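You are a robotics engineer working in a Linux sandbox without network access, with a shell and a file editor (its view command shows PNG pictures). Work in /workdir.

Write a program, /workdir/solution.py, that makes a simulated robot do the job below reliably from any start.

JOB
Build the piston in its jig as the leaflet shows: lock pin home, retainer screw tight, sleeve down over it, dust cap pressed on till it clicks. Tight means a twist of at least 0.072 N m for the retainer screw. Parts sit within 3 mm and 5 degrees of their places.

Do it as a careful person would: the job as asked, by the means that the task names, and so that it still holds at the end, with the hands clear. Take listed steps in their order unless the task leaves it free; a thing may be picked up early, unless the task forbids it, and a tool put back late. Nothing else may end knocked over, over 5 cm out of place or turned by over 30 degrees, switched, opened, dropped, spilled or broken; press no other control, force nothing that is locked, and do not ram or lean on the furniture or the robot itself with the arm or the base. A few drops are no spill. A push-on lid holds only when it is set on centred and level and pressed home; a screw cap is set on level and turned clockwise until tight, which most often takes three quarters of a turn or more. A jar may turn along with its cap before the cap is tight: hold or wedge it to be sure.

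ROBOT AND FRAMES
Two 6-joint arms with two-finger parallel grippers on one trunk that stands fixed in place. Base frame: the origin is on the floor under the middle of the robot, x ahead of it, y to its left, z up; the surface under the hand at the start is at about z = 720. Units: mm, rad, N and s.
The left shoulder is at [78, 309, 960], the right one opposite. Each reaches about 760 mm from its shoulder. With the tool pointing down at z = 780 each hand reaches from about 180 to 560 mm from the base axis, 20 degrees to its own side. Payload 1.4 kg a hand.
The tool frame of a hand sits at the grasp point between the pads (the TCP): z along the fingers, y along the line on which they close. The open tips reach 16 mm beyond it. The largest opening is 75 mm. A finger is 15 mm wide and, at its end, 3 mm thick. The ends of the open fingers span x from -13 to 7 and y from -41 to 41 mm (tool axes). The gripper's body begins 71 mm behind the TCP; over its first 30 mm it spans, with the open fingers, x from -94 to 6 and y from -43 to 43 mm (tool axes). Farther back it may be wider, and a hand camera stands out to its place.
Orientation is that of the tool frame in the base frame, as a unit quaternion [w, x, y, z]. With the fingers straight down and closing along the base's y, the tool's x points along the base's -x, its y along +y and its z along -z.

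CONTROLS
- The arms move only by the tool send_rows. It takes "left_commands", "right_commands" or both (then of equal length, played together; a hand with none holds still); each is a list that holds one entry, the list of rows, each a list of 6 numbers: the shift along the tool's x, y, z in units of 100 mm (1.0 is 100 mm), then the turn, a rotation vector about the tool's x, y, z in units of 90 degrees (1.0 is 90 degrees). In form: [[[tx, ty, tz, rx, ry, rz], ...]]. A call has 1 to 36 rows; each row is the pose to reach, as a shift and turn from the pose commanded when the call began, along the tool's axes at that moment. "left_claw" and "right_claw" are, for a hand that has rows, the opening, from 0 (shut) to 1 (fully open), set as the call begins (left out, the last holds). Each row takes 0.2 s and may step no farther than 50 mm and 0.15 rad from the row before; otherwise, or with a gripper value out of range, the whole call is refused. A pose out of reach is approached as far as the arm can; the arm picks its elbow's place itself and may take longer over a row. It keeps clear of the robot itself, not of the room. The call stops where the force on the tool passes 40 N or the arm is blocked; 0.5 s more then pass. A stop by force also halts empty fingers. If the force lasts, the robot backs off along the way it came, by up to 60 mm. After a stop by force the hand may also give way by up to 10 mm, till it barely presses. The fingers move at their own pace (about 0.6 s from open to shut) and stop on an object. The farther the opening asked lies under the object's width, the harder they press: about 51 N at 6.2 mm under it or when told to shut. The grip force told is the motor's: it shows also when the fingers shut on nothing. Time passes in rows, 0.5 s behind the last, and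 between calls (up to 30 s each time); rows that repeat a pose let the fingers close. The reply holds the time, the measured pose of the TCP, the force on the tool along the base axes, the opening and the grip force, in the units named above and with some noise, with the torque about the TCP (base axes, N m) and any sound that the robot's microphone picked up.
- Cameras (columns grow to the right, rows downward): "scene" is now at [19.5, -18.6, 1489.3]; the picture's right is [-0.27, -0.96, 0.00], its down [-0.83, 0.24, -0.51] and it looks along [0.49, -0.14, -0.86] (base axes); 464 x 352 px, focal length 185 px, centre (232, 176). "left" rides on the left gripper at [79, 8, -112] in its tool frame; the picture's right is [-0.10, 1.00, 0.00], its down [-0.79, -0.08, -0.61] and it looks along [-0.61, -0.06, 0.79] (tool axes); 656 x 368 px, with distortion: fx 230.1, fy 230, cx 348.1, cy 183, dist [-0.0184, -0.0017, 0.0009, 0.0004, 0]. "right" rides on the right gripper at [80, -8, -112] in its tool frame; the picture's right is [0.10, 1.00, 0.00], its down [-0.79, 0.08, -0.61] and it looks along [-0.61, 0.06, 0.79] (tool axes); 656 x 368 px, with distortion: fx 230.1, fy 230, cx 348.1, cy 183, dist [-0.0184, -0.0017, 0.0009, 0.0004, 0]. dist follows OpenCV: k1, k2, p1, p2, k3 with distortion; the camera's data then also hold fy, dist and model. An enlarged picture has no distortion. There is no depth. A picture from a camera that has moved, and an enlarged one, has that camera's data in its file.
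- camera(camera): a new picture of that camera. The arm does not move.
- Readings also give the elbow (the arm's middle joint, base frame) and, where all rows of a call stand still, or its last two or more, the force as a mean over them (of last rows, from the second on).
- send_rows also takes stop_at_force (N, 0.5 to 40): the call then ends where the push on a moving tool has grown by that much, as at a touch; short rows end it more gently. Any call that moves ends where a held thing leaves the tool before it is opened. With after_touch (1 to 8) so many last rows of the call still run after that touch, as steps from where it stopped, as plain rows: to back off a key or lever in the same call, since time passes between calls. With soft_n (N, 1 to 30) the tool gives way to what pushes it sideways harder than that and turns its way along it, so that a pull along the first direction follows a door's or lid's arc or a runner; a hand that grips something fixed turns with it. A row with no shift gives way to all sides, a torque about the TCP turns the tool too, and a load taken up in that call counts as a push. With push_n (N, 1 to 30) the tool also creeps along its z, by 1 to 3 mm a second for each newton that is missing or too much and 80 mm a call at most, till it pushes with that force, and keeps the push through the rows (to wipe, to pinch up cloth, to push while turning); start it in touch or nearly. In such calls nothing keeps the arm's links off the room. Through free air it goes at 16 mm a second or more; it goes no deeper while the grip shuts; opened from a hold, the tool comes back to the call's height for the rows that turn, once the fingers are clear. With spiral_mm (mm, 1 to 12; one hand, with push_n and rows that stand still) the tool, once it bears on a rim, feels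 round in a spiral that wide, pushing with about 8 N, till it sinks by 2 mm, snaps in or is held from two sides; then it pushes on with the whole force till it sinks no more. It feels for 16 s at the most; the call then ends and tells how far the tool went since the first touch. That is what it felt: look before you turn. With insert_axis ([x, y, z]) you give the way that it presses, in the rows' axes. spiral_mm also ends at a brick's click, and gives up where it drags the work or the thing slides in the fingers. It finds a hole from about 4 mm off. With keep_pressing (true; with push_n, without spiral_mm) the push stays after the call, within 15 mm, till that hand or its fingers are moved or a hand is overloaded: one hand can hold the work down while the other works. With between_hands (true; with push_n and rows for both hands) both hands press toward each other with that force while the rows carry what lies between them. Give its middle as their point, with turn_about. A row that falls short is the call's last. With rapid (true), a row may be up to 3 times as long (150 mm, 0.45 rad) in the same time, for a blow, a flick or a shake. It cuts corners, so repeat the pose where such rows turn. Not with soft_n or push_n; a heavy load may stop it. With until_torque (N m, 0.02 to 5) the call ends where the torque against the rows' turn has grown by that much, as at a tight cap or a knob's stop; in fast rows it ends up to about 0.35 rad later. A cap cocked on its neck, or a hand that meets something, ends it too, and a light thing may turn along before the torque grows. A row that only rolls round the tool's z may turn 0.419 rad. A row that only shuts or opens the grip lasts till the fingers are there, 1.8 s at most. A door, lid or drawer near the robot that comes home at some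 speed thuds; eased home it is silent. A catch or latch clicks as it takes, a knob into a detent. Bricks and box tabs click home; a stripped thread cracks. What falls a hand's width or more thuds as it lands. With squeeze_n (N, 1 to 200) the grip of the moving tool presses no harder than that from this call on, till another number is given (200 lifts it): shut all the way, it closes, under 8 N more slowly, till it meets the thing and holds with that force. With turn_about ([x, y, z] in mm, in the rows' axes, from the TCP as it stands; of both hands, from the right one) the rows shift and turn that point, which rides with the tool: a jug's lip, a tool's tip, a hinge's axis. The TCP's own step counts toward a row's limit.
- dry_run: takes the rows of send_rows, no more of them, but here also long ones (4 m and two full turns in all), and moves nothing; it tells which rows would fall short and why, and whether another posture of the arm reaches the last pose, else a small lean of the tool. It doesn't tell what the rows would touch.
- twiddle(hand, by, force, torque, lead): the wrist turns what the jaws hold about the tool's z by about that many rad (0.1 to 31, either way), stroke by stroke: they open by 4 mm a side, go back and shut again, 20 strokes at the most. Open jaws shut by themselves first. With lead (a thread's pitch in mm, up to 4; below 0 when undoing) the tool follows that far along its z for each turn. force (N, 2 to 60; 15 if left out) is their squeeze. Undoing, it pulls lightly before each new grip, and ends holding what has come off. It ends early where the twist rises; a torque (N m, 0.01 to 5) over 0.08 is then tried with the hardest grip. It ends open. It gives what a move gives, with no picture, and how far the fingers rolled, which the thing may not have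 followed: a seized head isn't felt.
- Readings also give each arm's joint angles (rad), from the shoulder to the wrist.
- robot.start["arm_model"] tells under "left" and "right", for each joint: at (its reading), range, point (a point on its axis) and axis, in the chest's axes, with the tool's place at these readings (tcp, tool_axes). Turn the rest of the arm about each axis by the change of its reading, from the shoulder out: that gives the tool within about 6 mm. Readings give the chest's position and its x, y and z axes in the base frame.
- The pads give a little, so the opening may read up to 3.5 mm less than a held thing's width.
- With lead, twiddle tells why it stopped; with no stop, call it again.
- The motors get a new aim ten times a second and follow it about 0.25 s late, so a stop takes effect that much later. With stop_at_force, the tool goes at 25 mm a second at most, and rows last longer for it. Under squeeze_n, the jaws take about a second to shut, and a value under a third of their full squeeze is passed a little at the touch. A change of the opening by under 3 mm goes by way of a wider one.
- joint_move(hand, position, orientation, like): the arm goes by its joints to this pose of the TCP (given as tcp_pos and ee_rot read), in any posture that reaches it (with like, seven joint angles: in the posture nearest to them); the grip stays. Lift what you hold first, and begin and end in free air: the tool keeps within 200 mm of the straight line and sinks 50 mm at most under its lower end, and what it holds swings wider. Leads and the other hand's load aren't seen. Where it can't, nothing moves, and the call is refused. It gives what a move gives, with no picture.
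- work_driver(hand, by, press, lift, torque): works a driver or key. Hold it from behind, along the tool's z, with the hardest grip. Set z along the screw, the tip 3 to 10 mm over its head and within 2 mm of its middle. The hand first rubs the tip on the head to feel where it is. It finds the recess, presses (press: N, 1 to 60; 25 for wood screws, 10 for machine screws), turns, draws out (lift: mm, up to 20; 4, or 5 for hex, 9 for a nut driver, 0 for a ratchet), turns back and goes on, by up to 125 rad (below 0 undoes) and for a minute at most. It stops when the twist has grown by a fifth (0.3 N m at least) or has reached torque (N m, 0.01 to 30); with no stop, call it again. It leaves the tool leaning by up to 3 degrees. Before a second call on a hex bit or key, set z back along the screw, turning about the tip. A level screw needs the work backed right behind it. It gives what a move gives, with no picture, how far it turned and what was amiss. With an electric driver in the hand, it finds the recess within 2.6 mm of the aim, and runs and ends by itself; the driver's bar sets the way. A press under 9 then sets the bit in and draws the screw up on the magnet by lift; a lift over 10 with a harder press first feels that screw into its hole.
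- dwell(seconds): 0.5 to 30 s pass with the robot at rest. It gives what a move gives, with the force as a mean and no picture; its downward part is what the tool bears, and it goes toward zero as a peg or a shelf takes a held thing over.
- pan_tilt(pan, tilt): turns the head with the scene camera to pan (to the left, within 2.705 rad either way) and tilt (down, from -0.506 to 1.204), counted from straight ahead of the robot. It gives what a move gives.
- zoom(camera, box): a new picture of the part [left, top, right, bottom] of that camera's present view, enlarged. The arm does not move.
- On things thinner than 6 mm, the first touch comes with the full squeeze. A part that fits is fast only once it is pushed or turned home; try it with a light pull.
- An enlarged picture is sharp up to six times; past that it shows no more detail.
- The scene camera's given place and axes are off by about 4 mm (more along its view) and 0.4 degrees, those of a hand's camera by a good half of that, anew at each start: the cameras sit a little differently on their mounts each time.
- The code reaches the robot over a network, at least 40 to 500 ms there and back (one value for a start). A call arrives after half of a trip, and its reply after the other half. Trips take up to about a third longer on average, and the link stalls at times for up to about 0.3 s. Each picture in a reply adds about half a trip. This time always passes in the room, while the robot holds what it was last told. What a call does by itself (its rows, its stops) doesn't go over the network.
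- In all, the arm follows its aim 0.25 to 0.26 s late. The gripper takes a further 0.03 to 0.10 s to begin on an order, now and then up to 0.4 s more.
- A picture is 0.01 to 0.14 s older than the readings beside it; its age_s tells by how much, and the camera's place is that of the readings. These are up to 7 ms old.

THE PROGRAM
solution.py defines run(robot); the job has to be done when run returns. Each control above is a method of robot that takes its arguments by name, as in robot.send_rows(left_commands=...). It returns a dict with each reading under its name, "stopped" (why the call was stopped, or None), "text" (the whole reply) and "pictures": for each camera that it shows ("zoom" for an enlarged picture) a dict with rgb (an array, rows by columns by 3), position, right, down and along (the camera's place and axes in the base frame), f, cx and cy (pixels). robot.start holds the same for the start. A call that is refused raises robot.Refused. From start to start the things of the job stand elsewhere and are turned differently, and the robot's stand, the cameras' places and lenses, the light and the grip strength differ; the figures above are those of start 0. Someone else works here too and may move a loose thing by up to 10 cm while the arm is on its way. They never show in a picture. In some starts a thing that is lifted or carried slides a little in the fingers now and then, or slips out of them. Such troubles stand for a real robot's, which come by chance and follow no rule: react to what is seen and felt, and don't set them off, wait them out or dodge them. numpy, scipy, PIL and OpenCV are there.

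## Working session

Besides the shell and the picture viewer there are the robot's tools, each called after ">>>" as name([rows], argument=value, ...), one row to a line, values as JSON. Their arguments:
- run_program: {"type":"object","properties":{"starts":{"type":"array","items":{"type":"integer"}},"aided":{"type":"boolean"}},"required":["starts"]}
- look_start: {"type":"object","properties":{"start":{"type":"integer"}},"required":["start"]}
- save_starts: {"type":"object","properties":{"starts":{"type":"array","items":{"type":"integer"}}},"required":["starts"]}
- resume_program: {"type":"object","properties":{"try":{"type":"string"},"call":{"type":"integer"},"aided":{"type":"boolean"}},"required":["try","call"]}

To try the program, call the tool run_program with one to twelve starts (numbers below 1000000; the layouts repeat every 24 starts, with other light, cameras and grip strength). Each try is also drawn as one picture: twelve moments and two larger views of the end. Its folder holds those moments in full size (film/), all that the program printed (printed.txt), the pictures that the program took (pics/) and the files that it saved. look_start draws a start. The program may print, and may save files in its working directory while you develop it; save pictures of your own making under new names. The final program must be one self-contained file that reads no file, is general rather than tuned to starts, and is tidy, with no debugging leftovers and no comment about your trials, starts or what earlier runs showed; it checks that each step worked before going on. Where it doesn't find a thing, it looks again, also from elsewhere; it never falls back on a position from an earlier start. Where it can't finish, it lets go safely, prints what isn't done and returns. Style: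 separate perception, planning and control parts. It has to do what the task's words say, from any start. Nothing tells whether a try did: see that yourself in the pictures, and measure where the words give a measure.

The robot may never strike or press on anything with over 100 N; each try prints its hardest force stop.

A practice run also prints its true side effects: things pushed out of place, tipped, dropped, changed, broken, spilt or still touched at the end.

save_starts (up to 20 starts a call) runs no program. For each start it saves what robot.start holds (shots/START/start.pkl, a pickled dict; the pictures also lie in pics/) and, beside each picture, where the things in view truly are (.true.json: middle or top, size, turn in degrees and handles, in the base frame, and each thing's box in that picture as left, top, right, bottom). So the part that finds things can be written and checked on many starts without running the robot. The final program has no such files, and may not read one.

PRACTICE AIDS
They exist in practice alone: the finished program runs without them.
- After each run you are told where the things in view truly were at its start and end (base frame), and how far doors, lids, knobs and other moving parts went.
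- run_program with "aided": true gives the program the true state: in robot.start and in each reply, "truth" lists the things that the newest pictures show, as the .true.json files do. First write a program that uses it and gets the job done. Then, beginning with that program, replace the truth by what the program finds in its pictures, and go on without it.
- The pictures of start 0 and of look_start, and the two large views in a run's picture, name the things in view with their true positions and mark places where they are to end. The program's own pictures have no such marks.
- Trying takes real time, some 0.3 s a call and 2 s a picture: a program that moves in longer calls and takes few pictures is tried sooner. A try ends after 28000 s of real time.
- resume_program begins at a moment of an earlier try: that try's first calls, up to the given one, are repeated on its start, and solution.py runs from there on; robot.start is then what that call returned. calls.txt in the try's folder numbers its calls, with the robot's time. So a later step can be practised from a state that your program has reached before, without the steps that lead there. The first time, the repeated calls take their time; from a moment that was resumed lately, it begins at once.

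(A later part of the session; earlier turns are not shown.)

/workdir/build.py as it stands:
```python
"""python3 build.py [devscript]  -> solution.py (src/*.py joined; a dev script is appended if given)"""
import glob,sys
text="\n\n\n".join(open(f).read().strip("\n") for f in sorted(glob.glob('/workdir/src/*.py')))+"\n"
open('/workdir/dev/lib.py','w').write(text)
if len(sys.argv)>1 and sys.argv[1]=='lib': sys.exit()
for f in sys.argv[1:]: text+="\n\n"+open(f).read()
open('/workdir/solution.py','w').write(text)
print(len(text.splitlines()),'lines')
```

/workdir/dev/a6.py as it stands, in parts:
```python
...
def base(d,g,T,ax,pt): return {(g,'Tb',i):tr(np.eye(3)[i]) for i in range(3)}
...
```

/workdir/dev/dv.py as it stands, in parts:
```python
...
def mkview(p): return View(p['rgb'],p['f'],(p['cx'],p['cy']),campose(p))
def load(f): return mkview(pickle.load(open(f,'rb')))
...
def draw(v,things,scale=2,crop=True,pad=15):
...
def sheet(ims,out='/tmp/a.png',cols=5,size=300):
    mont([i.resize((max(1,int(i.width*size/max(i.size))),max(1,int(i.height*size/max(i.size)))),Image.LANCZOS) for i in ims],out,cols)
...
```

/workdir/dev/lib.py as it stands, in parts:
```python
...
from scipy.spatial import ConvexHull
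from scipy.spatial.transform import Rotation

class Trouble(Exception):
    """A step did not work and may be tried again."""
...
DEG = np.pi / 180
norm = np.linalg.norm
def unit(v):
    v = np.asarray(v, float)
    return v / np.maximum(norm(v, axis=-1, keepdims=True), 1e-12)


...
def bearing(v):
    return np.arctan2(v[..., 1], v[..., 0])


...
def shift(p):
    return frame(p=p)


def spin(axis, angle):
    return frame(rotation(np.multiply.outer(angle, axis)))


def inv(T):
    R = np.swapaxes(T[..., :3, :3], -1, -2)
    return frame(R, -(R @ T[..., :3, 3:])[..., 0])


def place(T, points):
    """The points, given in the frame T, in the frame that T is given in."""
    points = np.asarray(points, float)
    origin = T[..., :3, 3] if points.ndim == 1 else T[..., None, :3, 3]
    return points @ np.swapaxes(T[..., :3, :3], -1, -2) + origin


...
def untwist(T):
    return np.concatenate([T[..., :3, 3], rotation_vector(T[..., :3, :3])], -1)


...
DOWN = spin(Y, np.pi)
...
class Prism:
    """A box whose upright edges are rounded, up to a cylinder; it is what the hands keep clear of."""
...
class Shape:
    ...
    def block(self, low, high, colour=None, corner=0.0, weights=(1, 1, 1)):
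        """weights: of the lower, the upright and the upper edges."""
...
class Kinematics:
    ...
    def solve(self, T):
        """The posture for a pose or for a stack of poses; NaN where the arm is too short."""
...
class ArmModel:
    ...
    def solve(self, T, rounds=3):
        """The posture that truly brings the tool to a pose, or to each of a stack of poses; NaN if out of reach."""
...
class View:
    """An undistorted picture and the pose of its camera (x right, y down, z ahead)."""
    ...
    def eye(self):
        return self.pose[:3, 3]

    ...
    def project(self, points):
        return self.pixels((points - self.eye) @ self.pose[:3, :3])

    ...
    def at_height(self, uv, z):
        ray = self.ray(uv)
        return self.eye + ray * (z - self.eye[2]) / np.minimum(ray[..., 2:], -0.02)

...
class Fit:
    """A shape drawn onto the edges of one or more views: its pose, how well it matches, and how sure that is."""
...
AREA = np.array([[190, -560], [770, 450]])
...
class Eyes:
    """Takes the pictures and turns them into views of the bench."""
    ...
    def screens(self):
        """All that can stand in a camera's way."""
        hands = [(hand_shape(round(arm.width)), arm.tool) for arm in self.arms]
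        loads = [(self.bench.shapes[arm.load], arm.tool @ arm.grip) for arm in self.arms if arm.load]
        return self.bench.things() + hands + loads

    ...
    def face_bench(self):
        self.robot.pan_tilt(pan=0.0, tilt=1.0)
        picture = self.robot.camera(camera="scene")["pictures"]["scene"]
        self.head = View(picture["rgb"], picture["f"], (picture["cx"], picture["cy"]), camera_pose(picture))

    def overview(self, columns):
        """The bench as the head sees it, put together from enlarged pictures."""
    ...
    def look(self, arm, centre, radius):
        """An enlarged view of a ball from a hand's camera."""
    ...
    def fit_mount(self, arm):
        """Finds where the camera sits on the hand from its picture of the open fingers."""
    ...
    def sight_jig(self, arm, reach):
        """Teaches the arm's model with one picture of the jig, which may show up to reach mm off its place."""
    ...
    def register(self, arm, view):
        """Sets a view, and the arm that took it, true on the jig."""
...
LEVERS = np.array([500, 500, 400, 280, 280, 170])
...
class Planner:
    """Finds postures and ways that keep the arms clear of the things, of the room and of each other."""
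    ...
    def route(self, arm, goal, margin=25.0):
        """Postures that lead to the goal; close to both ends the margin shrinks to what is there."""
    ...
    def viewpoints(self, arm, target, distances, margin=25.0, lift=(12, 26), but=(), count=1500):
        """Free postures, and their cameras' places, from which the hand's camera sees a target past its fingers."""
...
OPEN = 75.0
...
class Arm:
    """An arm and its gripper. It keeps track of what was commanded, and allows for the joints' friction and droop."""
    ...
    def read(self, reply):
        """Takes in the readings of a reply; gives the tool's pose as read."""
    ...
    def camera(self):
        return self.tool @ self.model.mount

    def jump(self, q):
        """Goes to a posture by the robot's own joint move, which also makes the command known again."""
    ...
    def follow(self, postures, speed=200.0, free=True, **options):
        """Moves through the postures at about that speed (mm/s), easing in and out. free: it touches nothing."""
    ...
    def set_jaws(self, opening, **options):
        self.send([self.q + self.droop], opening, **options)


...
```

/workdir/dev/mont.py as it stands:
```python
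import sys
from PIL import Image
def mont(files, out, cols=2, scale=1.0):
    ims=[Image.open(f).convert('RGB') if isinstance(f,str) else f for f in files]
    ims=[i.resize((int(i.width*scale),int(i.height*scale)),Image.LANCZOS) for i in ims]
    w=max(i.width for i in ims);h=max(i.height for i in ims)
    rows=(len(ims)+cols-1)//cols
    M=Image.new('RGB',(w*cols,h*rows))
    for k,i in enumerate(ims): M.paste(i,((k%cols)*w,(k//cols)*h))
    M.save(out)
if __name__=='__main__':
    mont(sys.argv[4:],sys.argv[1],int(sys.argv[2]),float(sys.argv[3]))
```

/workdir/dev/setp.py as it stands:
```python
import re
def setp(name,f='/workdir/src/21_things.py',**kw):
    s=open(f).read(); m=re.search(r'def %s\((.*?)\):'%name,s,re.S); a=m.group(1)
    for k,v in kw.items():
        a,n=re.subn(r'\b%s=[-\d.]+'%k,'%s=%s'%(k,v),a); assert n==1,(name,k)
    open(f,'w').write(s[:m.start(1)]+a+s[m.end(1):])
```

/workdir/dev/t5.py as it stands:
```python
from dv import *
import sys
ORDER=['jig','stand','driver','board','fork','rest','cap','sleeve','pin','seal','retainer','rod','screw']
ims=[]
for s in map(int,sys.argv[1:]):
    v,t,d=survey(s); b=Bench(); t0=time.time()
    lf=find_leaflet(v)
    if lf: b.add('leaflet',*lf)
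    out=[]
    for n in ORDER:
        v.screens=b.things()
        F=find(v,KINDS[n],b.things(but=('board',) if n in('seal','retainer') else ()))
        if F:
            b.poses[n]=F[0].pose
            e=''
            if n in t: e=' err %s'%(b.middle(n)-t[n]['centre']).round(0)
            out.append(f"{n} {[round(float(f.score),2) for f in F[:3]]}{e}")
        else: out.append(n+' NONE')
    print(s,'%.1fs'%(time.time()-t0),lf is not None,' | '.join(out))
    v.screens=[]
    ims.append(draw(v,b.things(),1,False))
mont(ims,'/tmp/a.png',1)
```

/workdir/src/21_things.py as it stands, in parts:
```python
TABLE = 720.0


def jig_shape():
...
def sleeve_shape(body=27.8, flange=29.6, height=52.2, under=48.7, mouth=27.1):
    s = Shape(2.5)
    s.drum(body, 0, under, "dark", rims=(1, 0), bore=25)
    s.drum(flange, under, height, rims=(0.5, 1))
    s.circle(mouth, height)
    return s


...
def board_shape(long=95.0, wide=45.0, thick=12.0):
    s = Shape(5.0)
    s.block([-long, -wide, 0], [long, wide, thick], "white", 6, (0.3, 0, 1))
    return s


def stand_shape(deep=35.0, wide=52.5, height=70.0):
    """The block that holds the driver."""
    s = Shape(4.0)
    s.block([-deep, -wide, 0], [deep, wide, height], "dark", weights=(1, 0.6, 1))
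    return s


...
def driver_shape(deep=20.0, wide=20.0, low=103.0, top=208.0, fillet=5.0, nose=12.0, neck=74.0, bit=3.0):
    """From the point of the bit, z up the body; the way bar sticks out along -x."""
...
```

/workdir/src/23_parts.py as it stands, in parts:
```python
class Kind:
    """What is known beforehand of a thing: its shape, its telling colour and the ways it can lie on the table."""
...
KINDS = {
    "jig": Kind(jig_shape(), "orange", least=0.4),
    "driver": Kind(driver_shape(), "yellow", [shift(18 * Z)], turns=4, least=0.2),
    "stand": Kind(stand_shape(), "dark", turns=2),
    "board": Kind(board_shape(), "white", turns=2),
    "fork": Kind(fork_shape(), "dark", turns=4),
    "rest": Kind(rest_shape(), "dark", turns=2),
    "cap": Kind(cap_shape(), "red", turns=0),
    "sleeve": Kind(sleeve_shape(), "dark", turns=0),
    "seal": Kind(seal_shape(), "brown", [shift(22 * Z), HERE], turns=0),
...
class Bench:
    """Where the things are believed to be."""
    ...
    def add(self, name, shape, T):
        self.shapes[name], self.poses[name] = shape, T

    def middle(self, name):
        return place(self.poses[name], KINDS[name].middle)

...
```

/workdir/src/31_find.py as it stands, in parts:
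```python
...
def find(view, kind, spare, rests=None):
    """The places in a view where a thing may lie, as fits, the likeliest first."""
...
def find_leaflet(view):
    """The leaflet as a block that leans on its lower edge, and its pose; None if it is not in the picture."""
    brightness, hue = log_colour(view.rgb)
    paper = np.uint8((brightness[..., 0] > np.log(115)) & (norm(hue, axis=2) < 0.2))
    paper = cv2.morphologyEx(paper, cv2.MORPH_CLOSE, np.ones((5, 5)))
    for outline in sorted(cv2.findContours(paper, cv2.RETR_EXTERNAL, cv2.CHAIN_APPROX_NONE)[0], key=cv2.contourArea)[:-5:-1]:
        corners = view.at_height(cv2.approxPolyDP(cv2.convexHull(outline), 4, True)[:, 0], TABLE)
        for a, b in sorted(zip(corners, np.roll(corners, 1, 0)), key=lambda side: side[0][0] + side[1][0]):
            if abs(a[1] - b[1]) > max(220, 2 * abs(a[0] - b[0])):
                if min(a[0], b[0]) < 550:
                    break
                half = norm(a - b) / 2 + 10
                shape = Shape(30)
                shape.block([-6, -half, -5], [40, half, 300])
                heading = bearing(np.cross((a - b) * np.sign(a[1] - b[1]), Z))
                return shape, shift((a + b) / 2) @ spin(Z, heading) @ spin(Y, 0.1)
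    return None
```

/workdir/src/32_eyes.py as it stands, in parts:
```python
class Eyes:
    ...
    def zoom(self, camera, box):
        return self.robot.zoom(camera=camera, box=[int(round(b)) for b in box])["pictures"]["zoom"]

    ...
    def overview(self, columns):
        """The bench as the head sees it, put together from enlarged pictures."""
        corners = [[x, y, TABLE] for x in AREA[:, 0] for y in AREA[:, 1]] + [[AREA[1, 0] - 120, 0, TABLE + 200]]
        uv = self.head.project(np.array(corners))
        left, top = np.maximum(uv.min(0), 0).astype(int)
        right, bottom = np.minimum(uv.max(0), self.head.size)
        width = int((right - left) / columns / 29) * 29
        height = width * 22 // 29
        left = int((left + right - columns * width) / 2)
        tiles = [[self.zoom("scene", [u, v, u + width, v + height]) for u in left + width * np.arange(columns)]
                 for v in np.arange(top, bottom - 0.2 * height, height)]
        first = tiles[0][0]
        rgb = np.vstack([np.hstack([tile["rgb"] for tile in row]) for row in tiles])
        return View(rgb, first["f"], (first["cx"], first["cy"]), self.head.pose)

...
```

View /tmp/a.png

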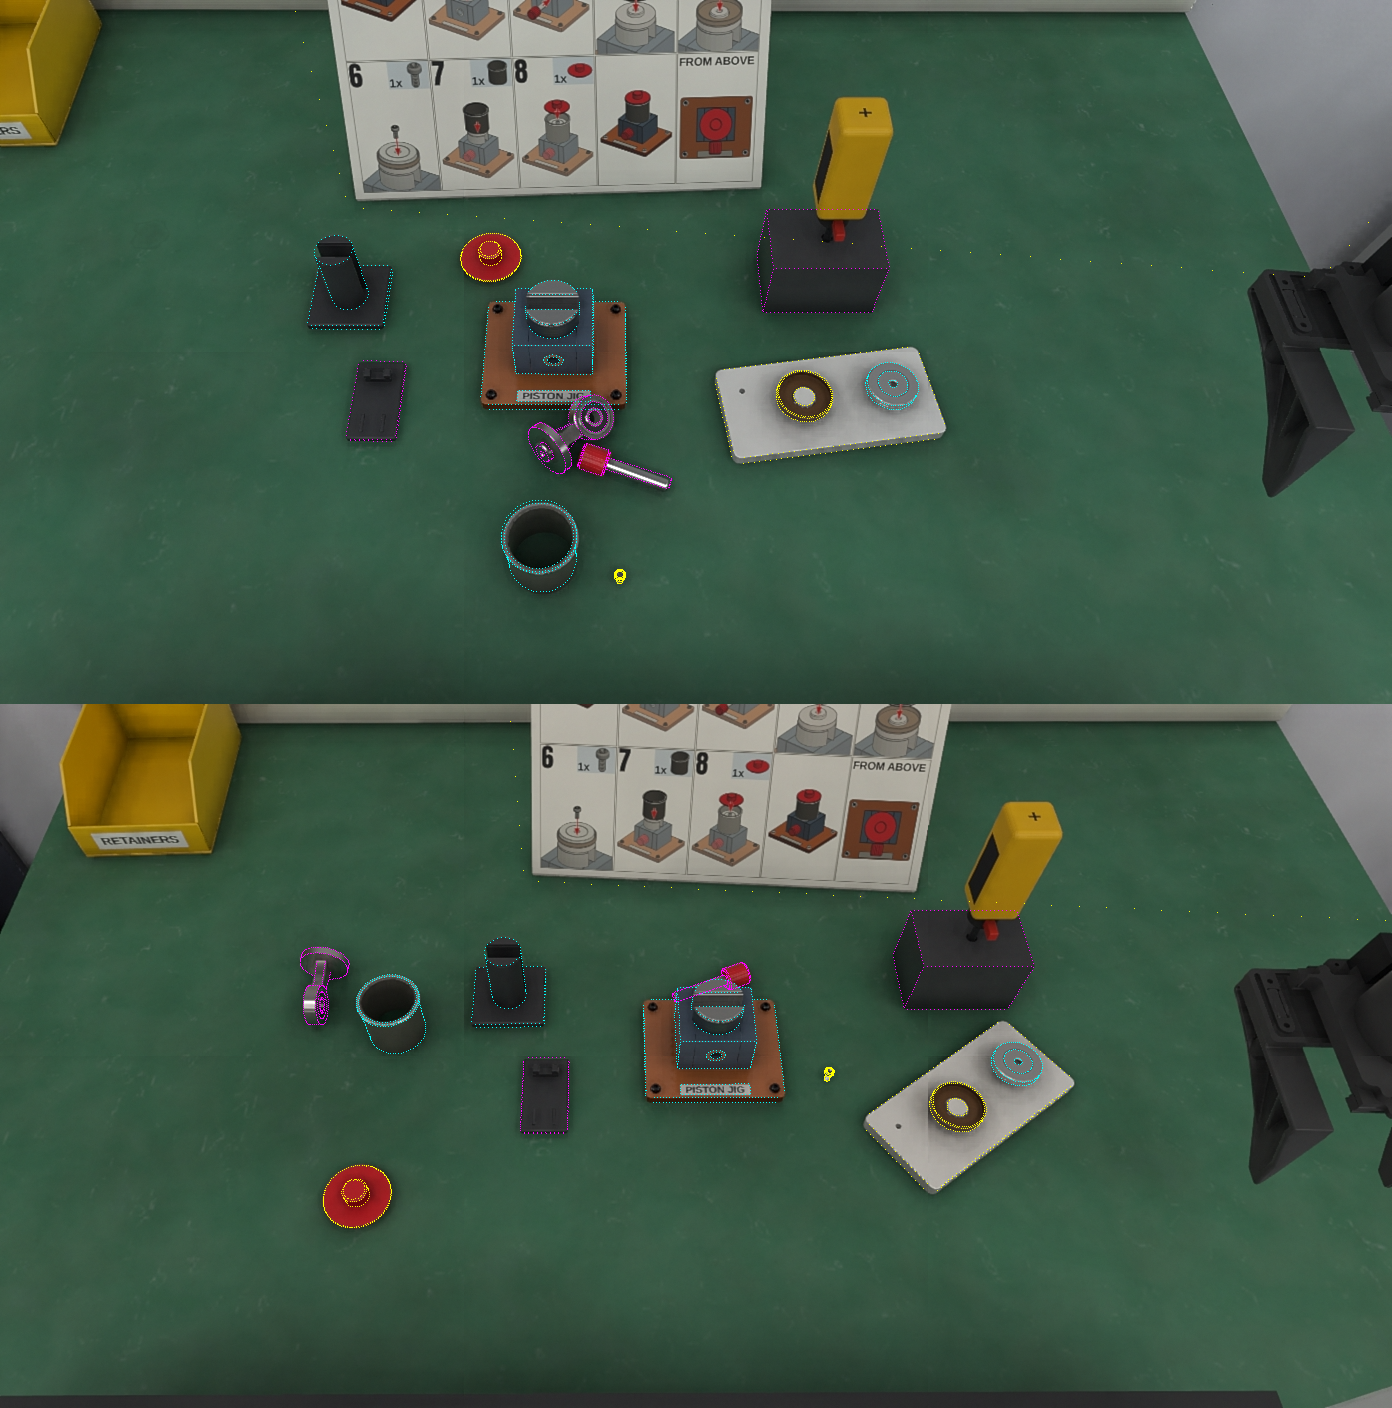

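```bash
cd /workdir; python3 - <<'E'
p='src/31_find.py'; s=open(p).read()
s=s.replace('''    paper = cv2.morphologyEx(paper, cv2.MORPH_CLOSE, np.ones((5, 5)))
''','''    table = np.zeros_like(paper)
    corners = np.array([[x, y, TABLE] for x, y in ((550, -560), (850, -560), (850, 520), (550, 520))])
    cv2.fillConvexPoly(table, view.project(corners).round().astype(np.int32), 1)
    paper = cv2.morphologyEx(paper & table, cv2.MORPH_CLOSE, np.ones((5, 5)))
''')
s=s.replace('''                if min(a[0], b[0]) < 550:
                    break
''','')
open(p,'w').write(s)
p='src/21_things.py'; s=open(p).read()
s=s.replace('''    s.block([-long, -wide, 0], [long, wide, thick], "white", 6, (0.3, 0, 1))
''','''    s.block([-long, -wide, 0], [long, wide, thick], "white", 6, (0.3, 0, 1))
    s.prisms += [Prism(shift([x, 0, 16]), [17, 17, 5], 17) for x in PEDESTALS.values()]
''').replace("TABLE = 720.0\n","TABLE = 720.0\nPEDESTALS = {\"seal\": -25.0, \"retainer\": 55.0}\n")
open(p,'w').write(s)
p='src/23_parts.py'; s=open(p).read()
s=s.replace('''    "driver": Kind(driver_shape(), "yellow", [shift(18 * Z)], turns=4, least=0.2),
    "stand": Kind(stand_shape(), "dark", turns=2),
''','''    "stand": Kind(stand_shape(), "dark", turns=2),
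    "driver": Kind(driver_shape(), "yellow", [shift(18 * Z)], turns=4, least=0.2),
''')
s=s.replace('''"sleeve": Kind(sleeve_shape(), "dark", turns=0),''','''"sleeve": Kind(sleeve_shape(), "dark", turns=0, least=0.22),''')
open(p,'w').write(s)
E
cat > src/60_job.py <<'E'
# ======================================================================================================
# The job
# ======================================================================================================

class Cell:
    """The robot at its bench: what it knows, and the moves that all steps share."""

    def __init__(self, robot):
        self.bench = Bench()
        self.arms = [Arm(robot, side) for side in ("left", "right")]
        self.eyes = Eyes(robot, self.bench, self.arms)
        self.planner = Planner(self.bench, self.arms)
        self.guesses = {}

    def parking(self, arm):
        return arm.kinematics.solve(shift([250, np.copysign(450, arm.kinematics.base[1]), 990]) @ DOWN)

    def go(self, arm, q, speed=220.0, **options):
        if norm((q - arm.posture) * LEVERS) > 3:
            arm.follow(self.planner.route(arm, q), speed, **options)

    def park(self, arm):
        if norm((self.parking(arm) - arm.posture) * LEVERS) > 40:
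            self.go(arm, self.parking(arm), 260)

    def wake(self):
        for arm in self.arms:
            arm.jump(self.parking(arm))
            if arm.width < OPEN - 1:
                arm.set_jaws(OPEN)
            self.eyes.fit_mount(arm)
        self.eyes.face_bench()
        self.survey(KINDS)
        jig = self.bench.poses["jig"]
        self.bench.poses["jig"] = shift([*jig[:2, 3], TABLE]) @ spin(Z, bearing(jig[:3, 0]))
        for arm in self.arms:
            self.calibrate(arm)
            self.park(arm)

    def survey(self, names):
        """Looks for the things anew with the head's camera."""
        bench = self.bench
        view = self.eyes.overview(3)
        leaflet = find_leaflet(view)
        if leaflet:
            bench.add("leaflet", *leaflet)
        for name in names:
            bench.poses.pop(name, None)
        for name in names:
            view.screens = self.eyes.screens()
            spare = [thing for thing in view.screens if thing[0] is not bench.shapes["board"] or name not in PEDESTALS]
            self.guesses[name] = [fit.pose for fit in find(view, KINDS[name], spare)]
            if self.guesses[name]:
                bench.poses[name] = self.guesses[name].pop(0)
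        bench.turn_board()

    def calibrate(self, arm, count=8):
        """Shows the jig to a hand's camera from postures that differ as much as they can."""
        target = place(self.bench.poses["jig"], 45 * Z)
        sights = arm.model.sights
        for _ in range(2 * count):
            first = len(sights) < 2
            q, eyes = self.planner.viewpoints(arm, target, (250, 330) if first else (190, 280), 70 if first else 40, but=["jig"])
            way = unit(eyes - target)
            q = q[(way[:, 2] > 0.35) & (way[:, 2] < 0.9) & (way[:, 0] < 0.3)]
            apart = norm((q[:, None] - ([s[0] for s in sights] or [arm.posture])) * [1.5, 1, 1, 1, 1, 0.6], axis=2).min(1)
            order = np.argsort(-apart if sights else apart)
            if not len(order):
                continue
            arm.follow(self.planner.route(arm, q[self.planner.random.choice(order[:4])], 55 if first else 30), 260)
            self.eyes.sight_jig(arm, (45, 28, 20, 14)[min(len(sights), 3)])
            if len(sights) == count:
                return
        raise Trouble(f"the {arm.side} camera does not make out the jig")
E
cat >> src/23_parts.py <<'E'

    def turn_board(self):
        """The board looks alike from both ends; what stands on its pedestals tells them apart."""
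        for name, x in PEDESTALS.items():
            if name in self.poses and "board" in self.poses:
                if norm(place(inv(self.poses["board"]), self.poses[name][:3, 3]) - [-x, 0, 22]) < 8:
                    self.poses["board"] = self.poses["board"] @ spin(Z, np.pi)
E
cat > dev/harness.py <<'E'
# ---- dev harness ----
import pickle,os,time,traceback
from PIL import Image
np.set_printoptions(precision=2,suppress=True,linewidth=170)
class Proxy:
    def __init__(s,robot): s.r=robot; s.start=robot.start; s.n=0; s.Refused=robot.Refused; s.truth={}; s.clock=0
    def __getattr__(s,k):
        if k.startswith('__'): raise AttributeError(k)
        def f(**a):
            out=getattr(s.r,k)(**a); s.n+=1; s.clock=out.get('clock',s.clock); s.last=out
            for t in out.get('truth') or []: s.truth[t['name']]=t
            for line in out.get('text','').splitlines():
                if any(w in line.lower() for w in ('sound','heard','click','thud','crack','short','whir','motor')): print('   [reply %d]'%s.n,line[:200])
            return out
        return f
def plain(o,memo):
    if isinstance(o,Proxy): return ('proxy',)
    for n,k in KINDS.items():
        if o is k.shape: return ('shape',n)
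    if isinstance(o,dict): return ('dict',{k:plain(v,memo) for k,v in o.items()})
    if isinstance(o,(list,tuple)): return ('list' if isinstance(o,list) else 'tuple',[plain(v,memo) for v in o])
    if type(o).__name__ in globals() and hasattr(o,'__dict__') and type(o).__name__!='Rotation':
        if id(o) in memo: return ('ref',id(o))
        memo[id(o)]=1; return ('obj',type(o).__name__,id(o),plain(vars(o),memo))
    return ('raw',o)
def unplain(p,memo,proxy):
    k=p[0]
    if k=='proxy': return proxy
    if k=='shape': return KINDS[p[1]].shape
    if k=='dict': return {a:unplain(b,memo,proxy) for a,b in p[1].items()}
    if k in('list','tuple'): return (list if k=='list' else tuple)(unplain(v,memo,proxy) for v in p[1])
    if k=='ref': return memo[p[1]]
    if k=='obj':
        o=memo[p[2]]=object.__new__(globals()[p[1]]); vars(o).update(unplain(p[3],memo,proxy)); return o
    return p[1]
def save(label,job):
    pickle.dump((PX.n,plain(job,{})),open('ck_%s.pkl'%label,'wb')); print('== checkpoint',label,'call',PX.n,'t %.0f cpu %.0f'%(PX.clock,time.process_time()))
def restore(path):
    PX.n,p=pickle.load(open(path,'rb')); return unplain(p,{},PX)
def proxy(robot):
    global PX; PX=Proxy(robot); return PX
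NV=[0]
def keep(view,things,label):
    NV[0]+=1; os.makedirs('v',exist_ok=True)
    pickle.dump(dict(rgb=view.rgb,f=view.focal,c=view.centre+.5,pose=view.pose,screens=plain(view.screens,{}),things=plain(list(things),{})),open('v/%03d_c%d_%s.pkl'%(NV[0],PX.n,label),'wb'))
_Fit=Fit.__init__
def wrap_method(cls,name,after):
    f=getattr(cls,name)
    def g(*a,**k):
        r=f(*a,**k); after(r,*a,**k); return r
    setattr(cls,name,g)
def sd(info):
    return np.sqrt(np.diag(np.linalg.inv(info+1e-6*np.eye(6))))*np.repeat([1,1/DEG],3)
def show(T): return untwist(T)*np.repeat([1,1/DEG],3)
E
cat > dev/e1.py <<'E'
def run(robot):
    c=Cell(proxy(robot))
    wrap_method(ArmModel,'learn',lambda r,m,q,cam,jig,info: print('learn',r,'q',(q/DEG).round()))
    wrap_method(Eyes,'sight_jig',lambda r,e,arm,reach: r or print('sight failed'))
    wrap_method(Eyes,'fit_mount',lambda r,e,arm: print('mount',r,show(arm.model.mount)))
    wrap_method(Eyes,'look',lambda v,e,*a: keep(v,e.screens(),'look'))
    c.wake()
    for a in c.arms: print(a.side,a.model.errors/np.r_[[DEG]*6,1,1,1,[DEG]*3,1,1,1,[DEG]*3],'droop',a.droop/DEG)
    print({n:c.bench.middle(n).round() for n in KINDS if n in c.bench.poses})
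    save('woken',c)
    # pictures of the driver and checks of the model
    for a in c.arms[::-1]:
        for k in range(4):
            t=place(c.bench.poses['jig'],60*Z)
            q,eyes=c.planner.viewpoints(a,t,(170,260),30,but=['jig'])
            c.go(a,q[0]); v=c.eyes.look(a,t-20*Z,75); p=v.pose; a.model.trim*=0; f=c.eyes.register(a,v)
            print(a.side,len(q),'edges %.2f'%f.edges,show(inv(c.bench.poses['jig'])@f.pose),a.model.trim/DEG); a.model.trim*=0
        if a.side=='right':
            t=place(c.bench.poses['driver'],130*Z)
            q,eyes=c.planner.viewpoints(a,t,(190,260),30,but=['driver'],count=4000); w=unit(eyes-t)
            for want in ([-1,0,0],[-1,1,0],[-1,-1,0],[-1,0,.7],[-.3,1,-.1]):
                c.go(a,q[np.argmax(w@unit(want))]); v=c.eyes.look(a,t,85)
        c.park(a)
E
python3 build.py dev/harness.py dev/e1.py; cd dev; python3 t5.py 3 11 0 1| sed 's/\. / /g; s/\.\]/]/g' | cut -c1-100
```

```text
1542 lines
3 9.3s True jig [0.55] | stand [0.73] | driver [0.45] | board [0.68] err [-2 -2 -6] | fork [0.69] er
11 9.7s True jig [0.52] | stand [0.76] | driver [0.47] | board [0.51] err [10 -3 -7] | fork [0.73] |
0 8.9s True jig [0.63] | stand [0.75] | driver [0.49] | board [0.5] err [ 7 -7 -7] | fork [0.74] | r
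1 8.9s True jig [0.6] | stand [0.73] | driver [0.29] | board [0.69] err [ 4  1 -7] | fork [0.69] | r
```

>>> run_program(starts=[0])

```text
start 0: the program crashed; ended at 8 s after 15 calls; force stops 0; side effects: none; picture: runs/017_start0/film.png
truly, at the start (base frame, mm): piston rod middle [392.0, -110.0, 741.0], turned 134.0 degrees; lock pin middle [450.0, 129.0, 729.0], turned -172.0 degrees; cup seal middle [421.0, -346.0, 745.0], turned -57.0 degrees; cup retainer middle [465.0, -413.0, 745.0], turned -57.0 degrees; flanged sleeve middle [620.0, 140.0, 746.0], turned -94.0 degrees; retainer screw middle [528.0, -54.0, 728.0], turned 20.0 degrees; dust cap middle [557.0, 221.0, 730.0], turned 96.0 degrees; white seal board middle [435.0, -367.0, 733.0], turned -57.0 degrees; electric cross screwdriver middle [599.0, -400.0, 879.0], turned -90.0 degrees; way bar (green end pushed in: it drives in; red: o middle [594.0, -400.0, 828.0], slid to 5.0 (shut -5.0, open 5.0); piston fork middle [580.0, 50.0, 758.0], turned -90.0 degrees
truly, at the end (base frame, mm): piston rod middle [392.0, -110.0, 741.0], turned 134.0 degrees; lock pin middle [450.0, 129.0, 729.0], turned -172.0 degrees; cup seal middle [421.0, -346.0, 745.0], turned -57.0 degrees; cup retainer middle [465.0, -413.0, 745.0], turned -57.0 degrees; flanged sleeve middle [620.0, 140.0, 746.0], turned -94.0 degrees; retainer screw middle [528.0, -54.0, 728.0], turned 20.0 degrees; dust cap middle [557.0, 221.0, 730.0], turned 96.0 degrees; white seal board middle [435.0, -367.0, 733.0], turned -57.0 degrees; electric cross screwdriver middle [599.0, -400.0, 879.0], turned -90.0 degrees; way bar (green end pushed in: it drives in; red: o middle [594.0, -400.0, 828.0], slid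 to 5.0 (shut -5.0, open 5.0)
truly, parts that move: way bar (green end pushed in: it drives in; red: o slides from -5 (shut) to 5 (open) mm: 5 at the start, 5 to 5 on the way, 5 at the end; electric cross screwdriver shaft turns from 0 (shut) to 360 (open) degrees: -0 at the start, -0 to -0 on the way, -0 at the end
mount True [  78.76    9.55 -107.8   -28.57  -31.27   91.82]
mount True [  80.4    -9.12 -111.47  -30.81  -27.67   81.13]
Traceback (most recent call last):
  File "solution.py", line 1526, in run
    c.wake()
    ~~~~~~^^
  File "solution.py", line 1424, in wake
    self.calibrate(arm)
    ~~~~~~~~~~~~~~^^^^^
  File "solution.py", line 1461, in calibrate
    raise Trouble(f"the {arm.side} camera does not make out the jig")
<run_path>.Trouble: the left camera does not make out the jig
```

```bash
cd /workdir; sed -i 's/(190, 280), 70 if first else 40/(190, 280), 58 if first else 40/; s/), 55 if first else 30), 260)/), 50 if first else 30), 260)/' src/60_job.py; python3 build.py dev/harness.py dev/e1.py; cat > dev/off.py <<'E'
"""offline cell from the surveys"""
from dv import *
import os,types
def offcell(s,fresh=False):
    v,t,d=survey(s); r=types.SimpleNamespace(start=d['start']); c=Cell(r)
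    for a in c.arms: a.q=c.parking(a); a.aim=a.q.copy()
    f=f'/workdir/dev/poses{s}.pkl'
    if fresh or not os.path.exists(f):
        c.eyes.overview=lambda n: v; c.survey(KINDS); pickle.dump(c.bench.poses,open(f,'wb'))
    c.bench.add('leaflet',*find_leaflet(v)); c.bench.poses=pickle.load(open(f,'rb'))
    jig=c.bench.poses['jig']; c.bench.poses['jig']=shift([*jig[:2,3],TABLE])@spin(Z,bearing(jig[:3,0]))
    return c
E
cd dev; cat > t7.py <<'E'
from off import *
for s in range(12):
    c=offcell(s); out=[]
    for arm in c.arms:
        t0=time.time(); target=place(c.bench.poses['jig'],45*Z)
        q,eyes=c.planner.viewpoints(arm,target,(250,330),58,but=['jig']); way=unit(eyes-target); ok=(way[:, 2] > 0.35) & (way[:, 2] < 0.9) & (way[:, 0] < 0.3)
        t1=time.time(); r=c.planner.route(arm,q[ok][0],50)
        out.append((len(q),int(ok.sum()),round(t1-t0,2),len(r),round(time.time()-t1,2)))
    print(s,out,[n for n in KINDS if n not in c.bench.poses])
E
python3 t7.py
```

```text
1542 lines
0 [(231, 175, 0.31, 1, 0.04), (448, 355, 0.29, 1, 0.03)] []
1 [(188, 120, 0.12, 1, 0.04), (479, 374, 0.29, 1, 0.03)] []
2 [(237, 186, 0.18, 1, 0.05), (400, 308, 0.31, 1, 0.04)] []
3 [(434, 344, 0.34, 1, 0.05), (287, 243, 0.2, 1, 0.06)] []
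4 [(308, 227, 0.19, 1, 0.06), (435, 354, 0.37, 1, 0.06)] []
5 [(215, 173, 0.21, 1, 0.03), (383, 293, 0.41, 1, 0.05)] []
6 [(254, 211, 0.14, 1, 0.03), (377, 298, 0.17, 1, 0.03)] []
7 [(241, 186, 0.14, 1, 0.04), (398, 317, 0.2, 1, 0.03)] []
8 [(238, 184, 0.19, 1, 0.07), (454, 357, 0.3, 1, 0.05)] []
9 [(228, 175, 0.15, 1, 0.04), (458, 369, 0.22, 1, 0.03)] []
10 [(373, 303, 0.23, 1, 0.03), (308, 252, 0.16, 2, 0.06)] []
11 [(312, 231, 0.16, 1, 0.04), (445, 360, 0.3, 1, 0.04)] []
```

>>> run_program(starts=[0])

```text
start 0: the program crashed; ended at 192 s after 59 calls; force stops 0; side effects: none; picture: runs/018_start0/film.png
truly, at the start (base frame, mm): piston rod middle [392.0, -110.0, 741.0], turned 134.0 degrees; lock pin middle [450.0, 129.0, 729.0], turned -172.0 degrees; cup seal middle [421.0, -346.0, 745.0], turned -57.0 degrees; cup retainer middle [465.0, -413.0, 745.0], turned -57.0 degrees; flanged sleeve middle [620.0, 140.0, 746.0], turned -94.0 degrees; retainer screw middle [528.0, -54.0, 728.0], turned 20.0 degrees; dust cap middle [557.0, 221.0, 730.0], turned 96.0 degrees; white seal board middle [435.0, -367.0, 733.0], turned -57.0 degrees; electric cross screwdriver middle [599.0, -400.0, 879.0], turned -90.0 degrees; way bar (green end pushed in: it drives in; red: o middle [594.0, -400.0, 828.0], slid to 5.0 (shut -5.0, open 5.0); piston fork middle [580.0, 50.0, 758.0], turned -90.0 degrees
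truly, at the end (base frame, mm): piston rod middle [392.0, -110.0, 741.0], turned 134.0 degrees; lock pin middle [450.0, 129.0, 729.0], turned -172.0 degrees; cup seal middle [421.0, -346.0, 745.0], turned -57.0 degrees; cup retainer middle [465.0, -413.0, 745.0], turned -57.0 degrees; flanged sleeve middle [620.0, 140.0, 746.0], turned -94.0 degrees; retainer screw middle [528.0, -54.0, 728.0], turned 20.0 degrees; dust cap middle [557.0, 221.0, 730.0], turned 96.0 degrees; piston fork middle [580.0, 50.0, 758.0], turned -90.0 degrees; electric cross screwdriver middle [599.0, -400.0, 879.0], turned -90.0 degrees; white seal board middle [435.0, -367.0, 733.0], turned -57.0 degrees; leaflet middle [845.0, 31.0, 853.0], turned -77.0 degrees
truly, parts that move: way bar (green end pushed in: it drives in; red: o slides from -5 (shut) to 5 (open) mm: 5 at the start, 5 to 5 on the way, 5 at the end; electric cross screwdriver shaft turns from 0 (shut) to 360 (open) degrees: -0 at the start, -0 to -0 on the way, -0 at the end
arn [0.17 0.14] q [ -29.   34.   47. -144.  -24.   75.]
learn [0.66 0.76 0.71] q [-65.  70. -35. -78.  48. -90.]
learn [0.63 1.23 1.07 0.94] q [-49.  56. -30. -54.  25. 105.]
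learn [0.62 1.5  0.84 1.41 1.81] q [ -42.   34.   28. -106.  -10. -108.]
learn [0.49 1.28 1.03 1.38 2.37 1.77] q [-26.  62. -22. -90. -54.  49.]
learn [0.45 1.28 0.84 1.74 2.21 1.92 1.13] q [-51.  46.  -4. -89.  24.  -4.]
learn [0.36 1.43 0.92 1.83 2.21 1.92 0.93 1.19] q [-63.  66. -43. -46.  38.   2.]
learn [0.07] q [ -9.  39. -18. -32.  28.  14.]
learn [0.13 0.15] q [  31.   10.   55. -116.  -31.  -94.]
learn [0.08 0.86 0.77] q [ 55.  59.  -6. -55. -69.  41.]
learn [0.54 1.09 0.77 0.73] q [  18.   23.   63. -138.   10.  105.]
learn [0.71 1.03 0.9  0.95 0.61] q [ -12.   36.   46. -111.   45.  -64.]
learn [0.74 1.35 0.8  1.23 0.61 1.04] q [  29.   49.  -25.  -21.  -27. -105.]
learn [0.94 1.52 0.93 1.02 0.69 0.93 1.31] q [ 27.  20.  23. -78. -20.  56.]
learn [0.78 1.33 0.89 1.11 0.75 1.08 1.58 1.65] q [  7.  26.  12. -56.  12. -82.]
left [-0.09  1.15  0.43 -2.14  1.62  1.01 -1.85 -6.46 12.23  0.2  -0.9   0.11 -0.41  0.36  0.84  0.19  0.15 -0.06] droop [ 0.54 -0.07  0.12 -0.19  0.02 -0.25]
right [  0.25   0.77  -0.4   -4.75   0.81   0.41 -15.73  -9.85   8.21  -0.22  -0.57   0.14  -0.22  -0.53   1.74   0.19  -0.04   0.01] droop [-0.27  0.16 -0.08 -0.25  0.09  0.49]
{'jig': array([ 519., -154.,  760.]), 'stand': array([ 608., -406.,  756.]), 'fork': array([586.,  47., 758.]), 'rest': array([471.,   6., 722.]), 'cap': array([561., 219., 729.]), 'sleeve': array([624., 138., 747.]), 'pin': array([451., 125., 729.]), 'rod': array([ 397., -114.,  741.]), 'screw': array([534., -58., 727.])}
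== checkpoint woken call 51 t 168 cpu 43
right 489 edges 0.76 [-0.53  0.21  1.39 -0.04  0.01  0.13] [-0.07  0.1   0.13 -0.23  0.02 -0.08]
right 523 edges 0.72 [-1.65 -0.4  -0.73  0.02  0.26 -0.31] [ 0.    0.01 -0.1  -0.09  0.04  0.33]
right 515 edges 0.67 [ 0.27 -0.42 -0.29 -0.01  0.02 -0.03] [ 0.08 -0.07  0.05  0.   -0.04 -0.01]
right 484 edges 0.66 [ 0.75  1.55 -0.16  0.25 -0.06 -0.17] [-0.05 -0.11  0.04  0.27 -0.07  0.32]
Traceback (most recent call last):
  File "solution.py", line 1538, in run
    t=place(c.bench.poses['driver'],130*Z)
            ~~~~~~~~~~~~~^^^^^^^^^^
KeyError: 'driver'
```

```bash
cd /workdir; python3 - <<'E'
p='src/32_eyes.py'; s=open(p).read()
a=s.index("        corners = [[x, y, TABLE] for x in AREA"); b=s.index("        first = tiles[0][0]")
s=s[:a]+'''        uv = self.head.project(np.array([[x, y, TABLE] for x in AREA[:, 0] for y in AREA[:, 1]]))
        top, bottom = self.head.project(np.array([[700, 0, TABLE + 170], [AREA[0, 0], 0, TABLE]]))[:, 1]
        width = int(np.ceil(0.88 * np.ptp(uv[:, 0]) / columns / 29)) * 29
        height = width * 22 // 29
        rows = int(np.ceil((bottom - top) / height - 0.25))
        left, top = int(uv[:, 0].mean() - columns * width / 2), int(min(top, (top + bottom - rows * height) / 2 + 4))
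        tiles = [[self.zoom("scene", [u, v, u + width, v + height]) for u in left + width * np.arange(columns)]
                 for v in top + height * np.arange(rows)]
'''+s[b:]
open(p,'w').write(s)
E
python3 build.py dev/harness.py dev/e1.py; cd dev; python3 - <<'E'
from dv import *
for s in range(12):
    v,t,d=survey(s); h=mkview(d['scene']); columns=3
    uv = h.project(np.array([[x, y, TABLE] for x in AREA[:, 0] for y in AREA[:, 1]]))
    top, bottom = h.project(np.array([[700, 0, TABLE + 170], [AREA[0, 0], 0, TABLE]]))[:, 1]
    width = int(np.ceil(0.88 * np.ptp(uv[:, 0]) / columns / 29)) * 29; height = width * 22 // 29
    rows = int(np.ceil((bottom - top) / height - 0.25)); left, top2 = int(uv[:, 0].mean() - columns * width / 2), int(min(top, (top + bottom - rows * height) / 2 + 4))
    print(s,h.focal,width,rows,round(top),round(bottom),left,top2,h.at_height(np.array([[left,top2],[left+3*width,top2+rows*height]]),720).round().ravel())
E
```

```text
1541 lines
0 185.3 87 2 123 245 112 122 [ 903.  727.  720.  157. -550.  720.]
1 225.1 116 2 113 260 71 102 [ 974.  826.  720.  135. -592.  720.]
2 211.0 87 2 117 255 114 116 [ 899.  623.  720.  214. -512.  720.]
3 182.7 87 2 124 244 112 122 [ 911.  737.  720.  152. -557.  720.]
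4 204.8 87 2 119 253 113 118 [ 896.  647.  720.  199. -518.  720.]
5 187.9 87 2 123 246 112 122 [ 899.  713.  720.  160. -545.  720.]
6 230.7 116 2 111 262 72 102 [ 958.  798.  720.  144. -583.  720.]
7 218.2 116 2 115 258 71 102 [ 992.  861.  720.  127. -606.  720.]
8 205.1 87 2 119 253 114 118 [ 894.  643.  720.  201. -520.  720.]
9 218.9 116 2 115 258 71 102 [ 987.  860.  720.  129. -604.  720.]
10 202.7 87 2 119 252 113 119 [ 893.  653.  720.  193. -521.  720.]
11 175.2 87 2 127 241 111 121 [ 945.  786.  720.  143. -573.  720.]
```

>>> run_program(starts=[4])

```text
start 4: the program ran to its end; ended at 268 s after 76 calls; force stops 0; side effects: none; picture: runs/019_start4/film.png
truly, at the start (base frame, mm): piston rod middle [714.0, 178.0, 741.0], turned -143.0 degrees; lock pin middle [397.0, -10.0, 729.0], turned -172.0 degrees; cup seal middle [416.0, -287.0, 745.0], turned -97.0 degrees; cup retainer middle [407.0, -366.0, 745.0], turned -97.0 degrees; flanged sleeve middle [473.0, 316.0, 746.0], turned -46.0 degrees; retainer screw middle [522.0, -408.0, 728.0], turned 131.0 degrees; dust cap middle [468.0, 115.0, 730.0], turned 26.0 degrees; white seal board middle [413.0, -312.0, 733.0], turned -97.0 degrees; electric cross screwdriver middle [599.0, -350.0, 879.0], turned -90.0 degrees; way bar (green end pushed in: it drives in; red: o middle [594.0, -350.0, 828.0], slid to 5.0 (shut -5.0, open 5.0); electric cross screwdriver shaft middle [600.0, -350.0, 775.0], turned to -0.0 degrees (shut 0.0, open 360.0)
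truly, at the end (base frame, mm): piston rod middle [714.0, 178.0, 741.0], turned -143.0 degrees; lock pin middle [397.0, -10.0, 729.0], turned -172.0 degrees; cup seal middle [416.0, -287.0, 745.0], turned -97.0 degrees; cup retainer middle [407.0, -366.0, 745.0], turned -97.0 degrees; flanged sleeve middle [473.0, 316.0, 746.0], turned -46.0 degrees; retainer screw middle [522.0, -408.0, 728.0], turned 131.0 degrees; dust cap middle [468.0, 115.0, 730.0], turned 26.0 degrees; white seal board middle [413.0, -312.0, 733.0], turned -97.0 degrees; electric cross screwdriver middle [599.0, -350.0, 879.0], turned -90.0 degrees; way bar (green end pushed in: it drives in; red: o middle [594.0, -350.0, 828.0], slid to 5.0 (shut -5.0, open 5.0); electric cross screwdriver shaft middle [600.0, -350.0, 775.0], turned to -0.0 degrees (shut 0.0, open 360.0)
truly, parts that move: way bar (green end pushed in: it drives in; red: o slides from -5 (shut) to 5 (open) mm: 5 at the start, 5 to 5 on the way, 5 at the end; electric cross screwdriver shaft turns from 0 (shut) to 360 (open) degrees: -0 at the start, -0 to -0 on the way, -0 at the end
.  39.   3. -72.  36. 107.]
learn [0.52 0.66 0.41 2.12 1.76] q [-63.  56.  -2. -88.  50. -73.]
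learn [0.65 0.86 0.51 1.8  2.04 0.9 ] q [-40.  58. -53. -14.   7.  89.]
learn [0.74 1.14 0.68 1.42 2.43 0.72 1.51] q [ -47.   43.   41. -153.   22.  110.]
learn [0.92 0.98 0.77 1.56 2.49 1.02 1.54 1.82] q [ -21.   43.   -4.  -54.  -48. -107.]
learn [0.06] q [  0.  31.  -2. -52.  32.  39.]
learn [0.14 0.12] q [  37.   11.   55. -122.  -31.  -92.]
learn [0.22 0.88 0.79] q [ 52.  52. -21. -24. -58. -53.]
learn [0.58 1.06 0.86 0.63] q [  -4.   26.   62. -151.   55.   89.]
learn [0.47 1.35 0.65 0.75 0.76] q [  53.   50.   12. -102.  -59.   72.]
learn [0.43 1.32 0.58 1.13 0.7  0.91] q [  -8.   26.   41. -114.   49.  -62.]
learn [0.52 1.41 0.62 0.96 0.73 1.07 1.1 ] q [  34.   23.   54. -131.   -3.   76.]
learn [0.49 1.31 0.66 1.1  0.78 0.97 1.26 1.06] q [ 35.  30.  11. -70. -15. -30.]
left [ 0.15  0.21 -0.24  0.72 -0.23  0.31 10.83  1.75  0.83  0.33 -0.29 -0.15 -0.55  0.3   1.14 -0.23  0.18 -0.03] droop [ 0.18  0.18  0.   -0.1  -0.06 -0.12]
right [ 0.02  0.41  0.09  0.98 -1.69 -0.79 13.89  4.7   4.35  0.11 -0.47  0.22  0.35 -0.13 -0.13 -0.04 -0.14  0.04] droop [ 0.07  0.18 -0.17 -0.01 -0.2   0.04]
{'jig': array([ 524., -100.,  760.]), 'stand': array([ 611., -352.,  755.]), 'driver': array([ 610., -361.,  845.]), 'board': array([ 422., -312.,  727.]), 'fork': array([593., 101., 757.]), 'rest': array([477.,  61., 722.]), 'cap': array([479., 116., 729.]), 'sleeve': array([484., 318., 746.]), 'seal': array([ 426., -287.,  745.]), 'retainer': array([ 416., -367.,  745.]), 'pin': array([409., -10., 729.]), 'rod': array([728., 180., 741.]), 'screw': array([ 533., -410.,  727.])}
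== checkpoint woken call 48 t 170 cpu 42
right 470 edges 0.74 [-0.5  -0.06  0.3  -0.02  0.03  0.07] [-0.02  0.09 -0.09 -0.03 -0.01 -0.05]
right 511 edges 0.72 [ 0.3   0.11  0.32  0.13 -0.01 -0.18] [ 0.05  0.03 -0.    0.06 -0.04  0.17]
right 505 edges 0.66 [-0.59 -1.65 -1.41 -0.2   0.16 -0.1 ] [ 0.07 -0.11 -0.05 -0.06  0.05 -0.05]
right 473 edges 0.66 [ 1.53  0.25  0.59  0.16 -0.12 -0.3 ] [ 0.06 -0.05  0.12  0.17  0.04  0.26]
left 419 edges 0.52 [-0.88 -1.69  1.42 -0.24  0.07 -0.09] [ 0.07  0.06  0.01  0.02  0.24 -0.09]
left 347 edges 0.72 [-0.99  0.13 -0.26  0.06  0.15 -0.08] [ 0.03  0.08 -0.12 -0.09  0.1  -0.  ]
left 352 edges 0.72 [-0.26  1.07 -0.69  0.22 -0.09 -0.11] [ 0.    0.06 -0.09 -0.05 -0.18  0.21]
left 358 edges 0.60 [-1.01 -1.23  1.12 -0.14  0.19  0.06] [ 0.06  0.05  0.03 -0.01  0.1  -0.29]
```

```bash
cd /workdir/dev; cat > vw.py <<'E'
"""python3 vw.py rundir pattern... [-c cols] [-s scale] [-n no overlay]  -> /tmp/a.png"""
from dv import *
import sys,lib
def unpl(p,memo):
    k=p[0]
    if k=='shape': return KINDS[p[1]].shape
    if k=='dict': return {a:unpl(b,memo) for a,b in p[1].items()}
    if k in('list','tuple'): return (list if k=='list' else tuple)(unpl(v,memo) for v in p[1])
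    if k=='ref': return memo[p[1]]
    if k=='proxy': return None
    if k=='obj':
        o=memo[p[2]]=object.__new__(getattr(lib,p[1])); vars(o).update(unpl(p[3],memo)); return o
    return p[1]
def loadv(f):
    d=pickle.load(open(f,'rb')); v=View(d['rgb'],d['f'],d['c'],d['pose']); v.screens=unpl(d['screens'],{}); return v,unpl(d['things'],{})
def loadck(f): return unpl(pickle.load(open(f,'rb'))[1],{})
def files(run,pats): return [f for p in pats for f in sorted(glob.glob(f'/workdir/runs/{run}*/v/{p}*'))]
if __name__=='__main__':
    a=sys.argv[1:]; o={'-c':2,'-s':1.}
    for k in o:
        if k in a: i=a.index(k); o[k]=type(o[k])(a[i+1]); del a[i:i+2]
    no='-n' in a; crop='-k' in a; a=[x for x in a if x not in('-n','-k')]; ims=[]
    for f in files(a[0],a[1:]):
        v,th=loadv(f); print(f.split('/')[-1],end=' ')
        if crop:
            ims.append(draw(v,th,o['-s'],True) if not no else draw(v,th,o['-s'],True))
        else: ims.append(draw(v,[] if no else th,o['-s'],False))
    if crop: sheet(ims,cols=o['-c'],size=1300//o['-c'])
    else: mont(ims,'/tmp/a.png',o['-c'])
E
ls ../runs/019_start4/v; python3 vw.py 019 023 024 025 026 027 028 -n
```

```text
001_c2_look.pkl
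002_c4_look.pkl
003_c14_look.pkl
004_c16_look.pkl
005_c18_look.pkl
006_c20_look.pkl
007_c22_look.pkl
008_c24_look.pkl
009_c26_look.pkl
010_c29_look.pkl
011_c32_look.pkl
012_c34_look.pkl
013_c36_look.pkl
014_c38_look.pkl
015_c40_look.pkl
016_c43_look.pkl
017_c45_look.pkl
018_c47_look.pkl
019_c50_look.pkl
020_c52_look.pkl
021_c54_look.pkl
022_c56_look.pkl
023_c58_look.pkl
024_c60_look.pkl
025_c62_look.pkl
026_c64_look.pkl
027_c66_look.pkl
028_c69_look.pkl
029_c71_look.pkl
030_c73_look.pkl
031_c75_look.pkl
023_c58_look.pkl 024_c60_look.pkl 025_c62_look.pkl 026_c64_look.pkl 027_c66_look.pkl 028_c69_look.pkl 
```

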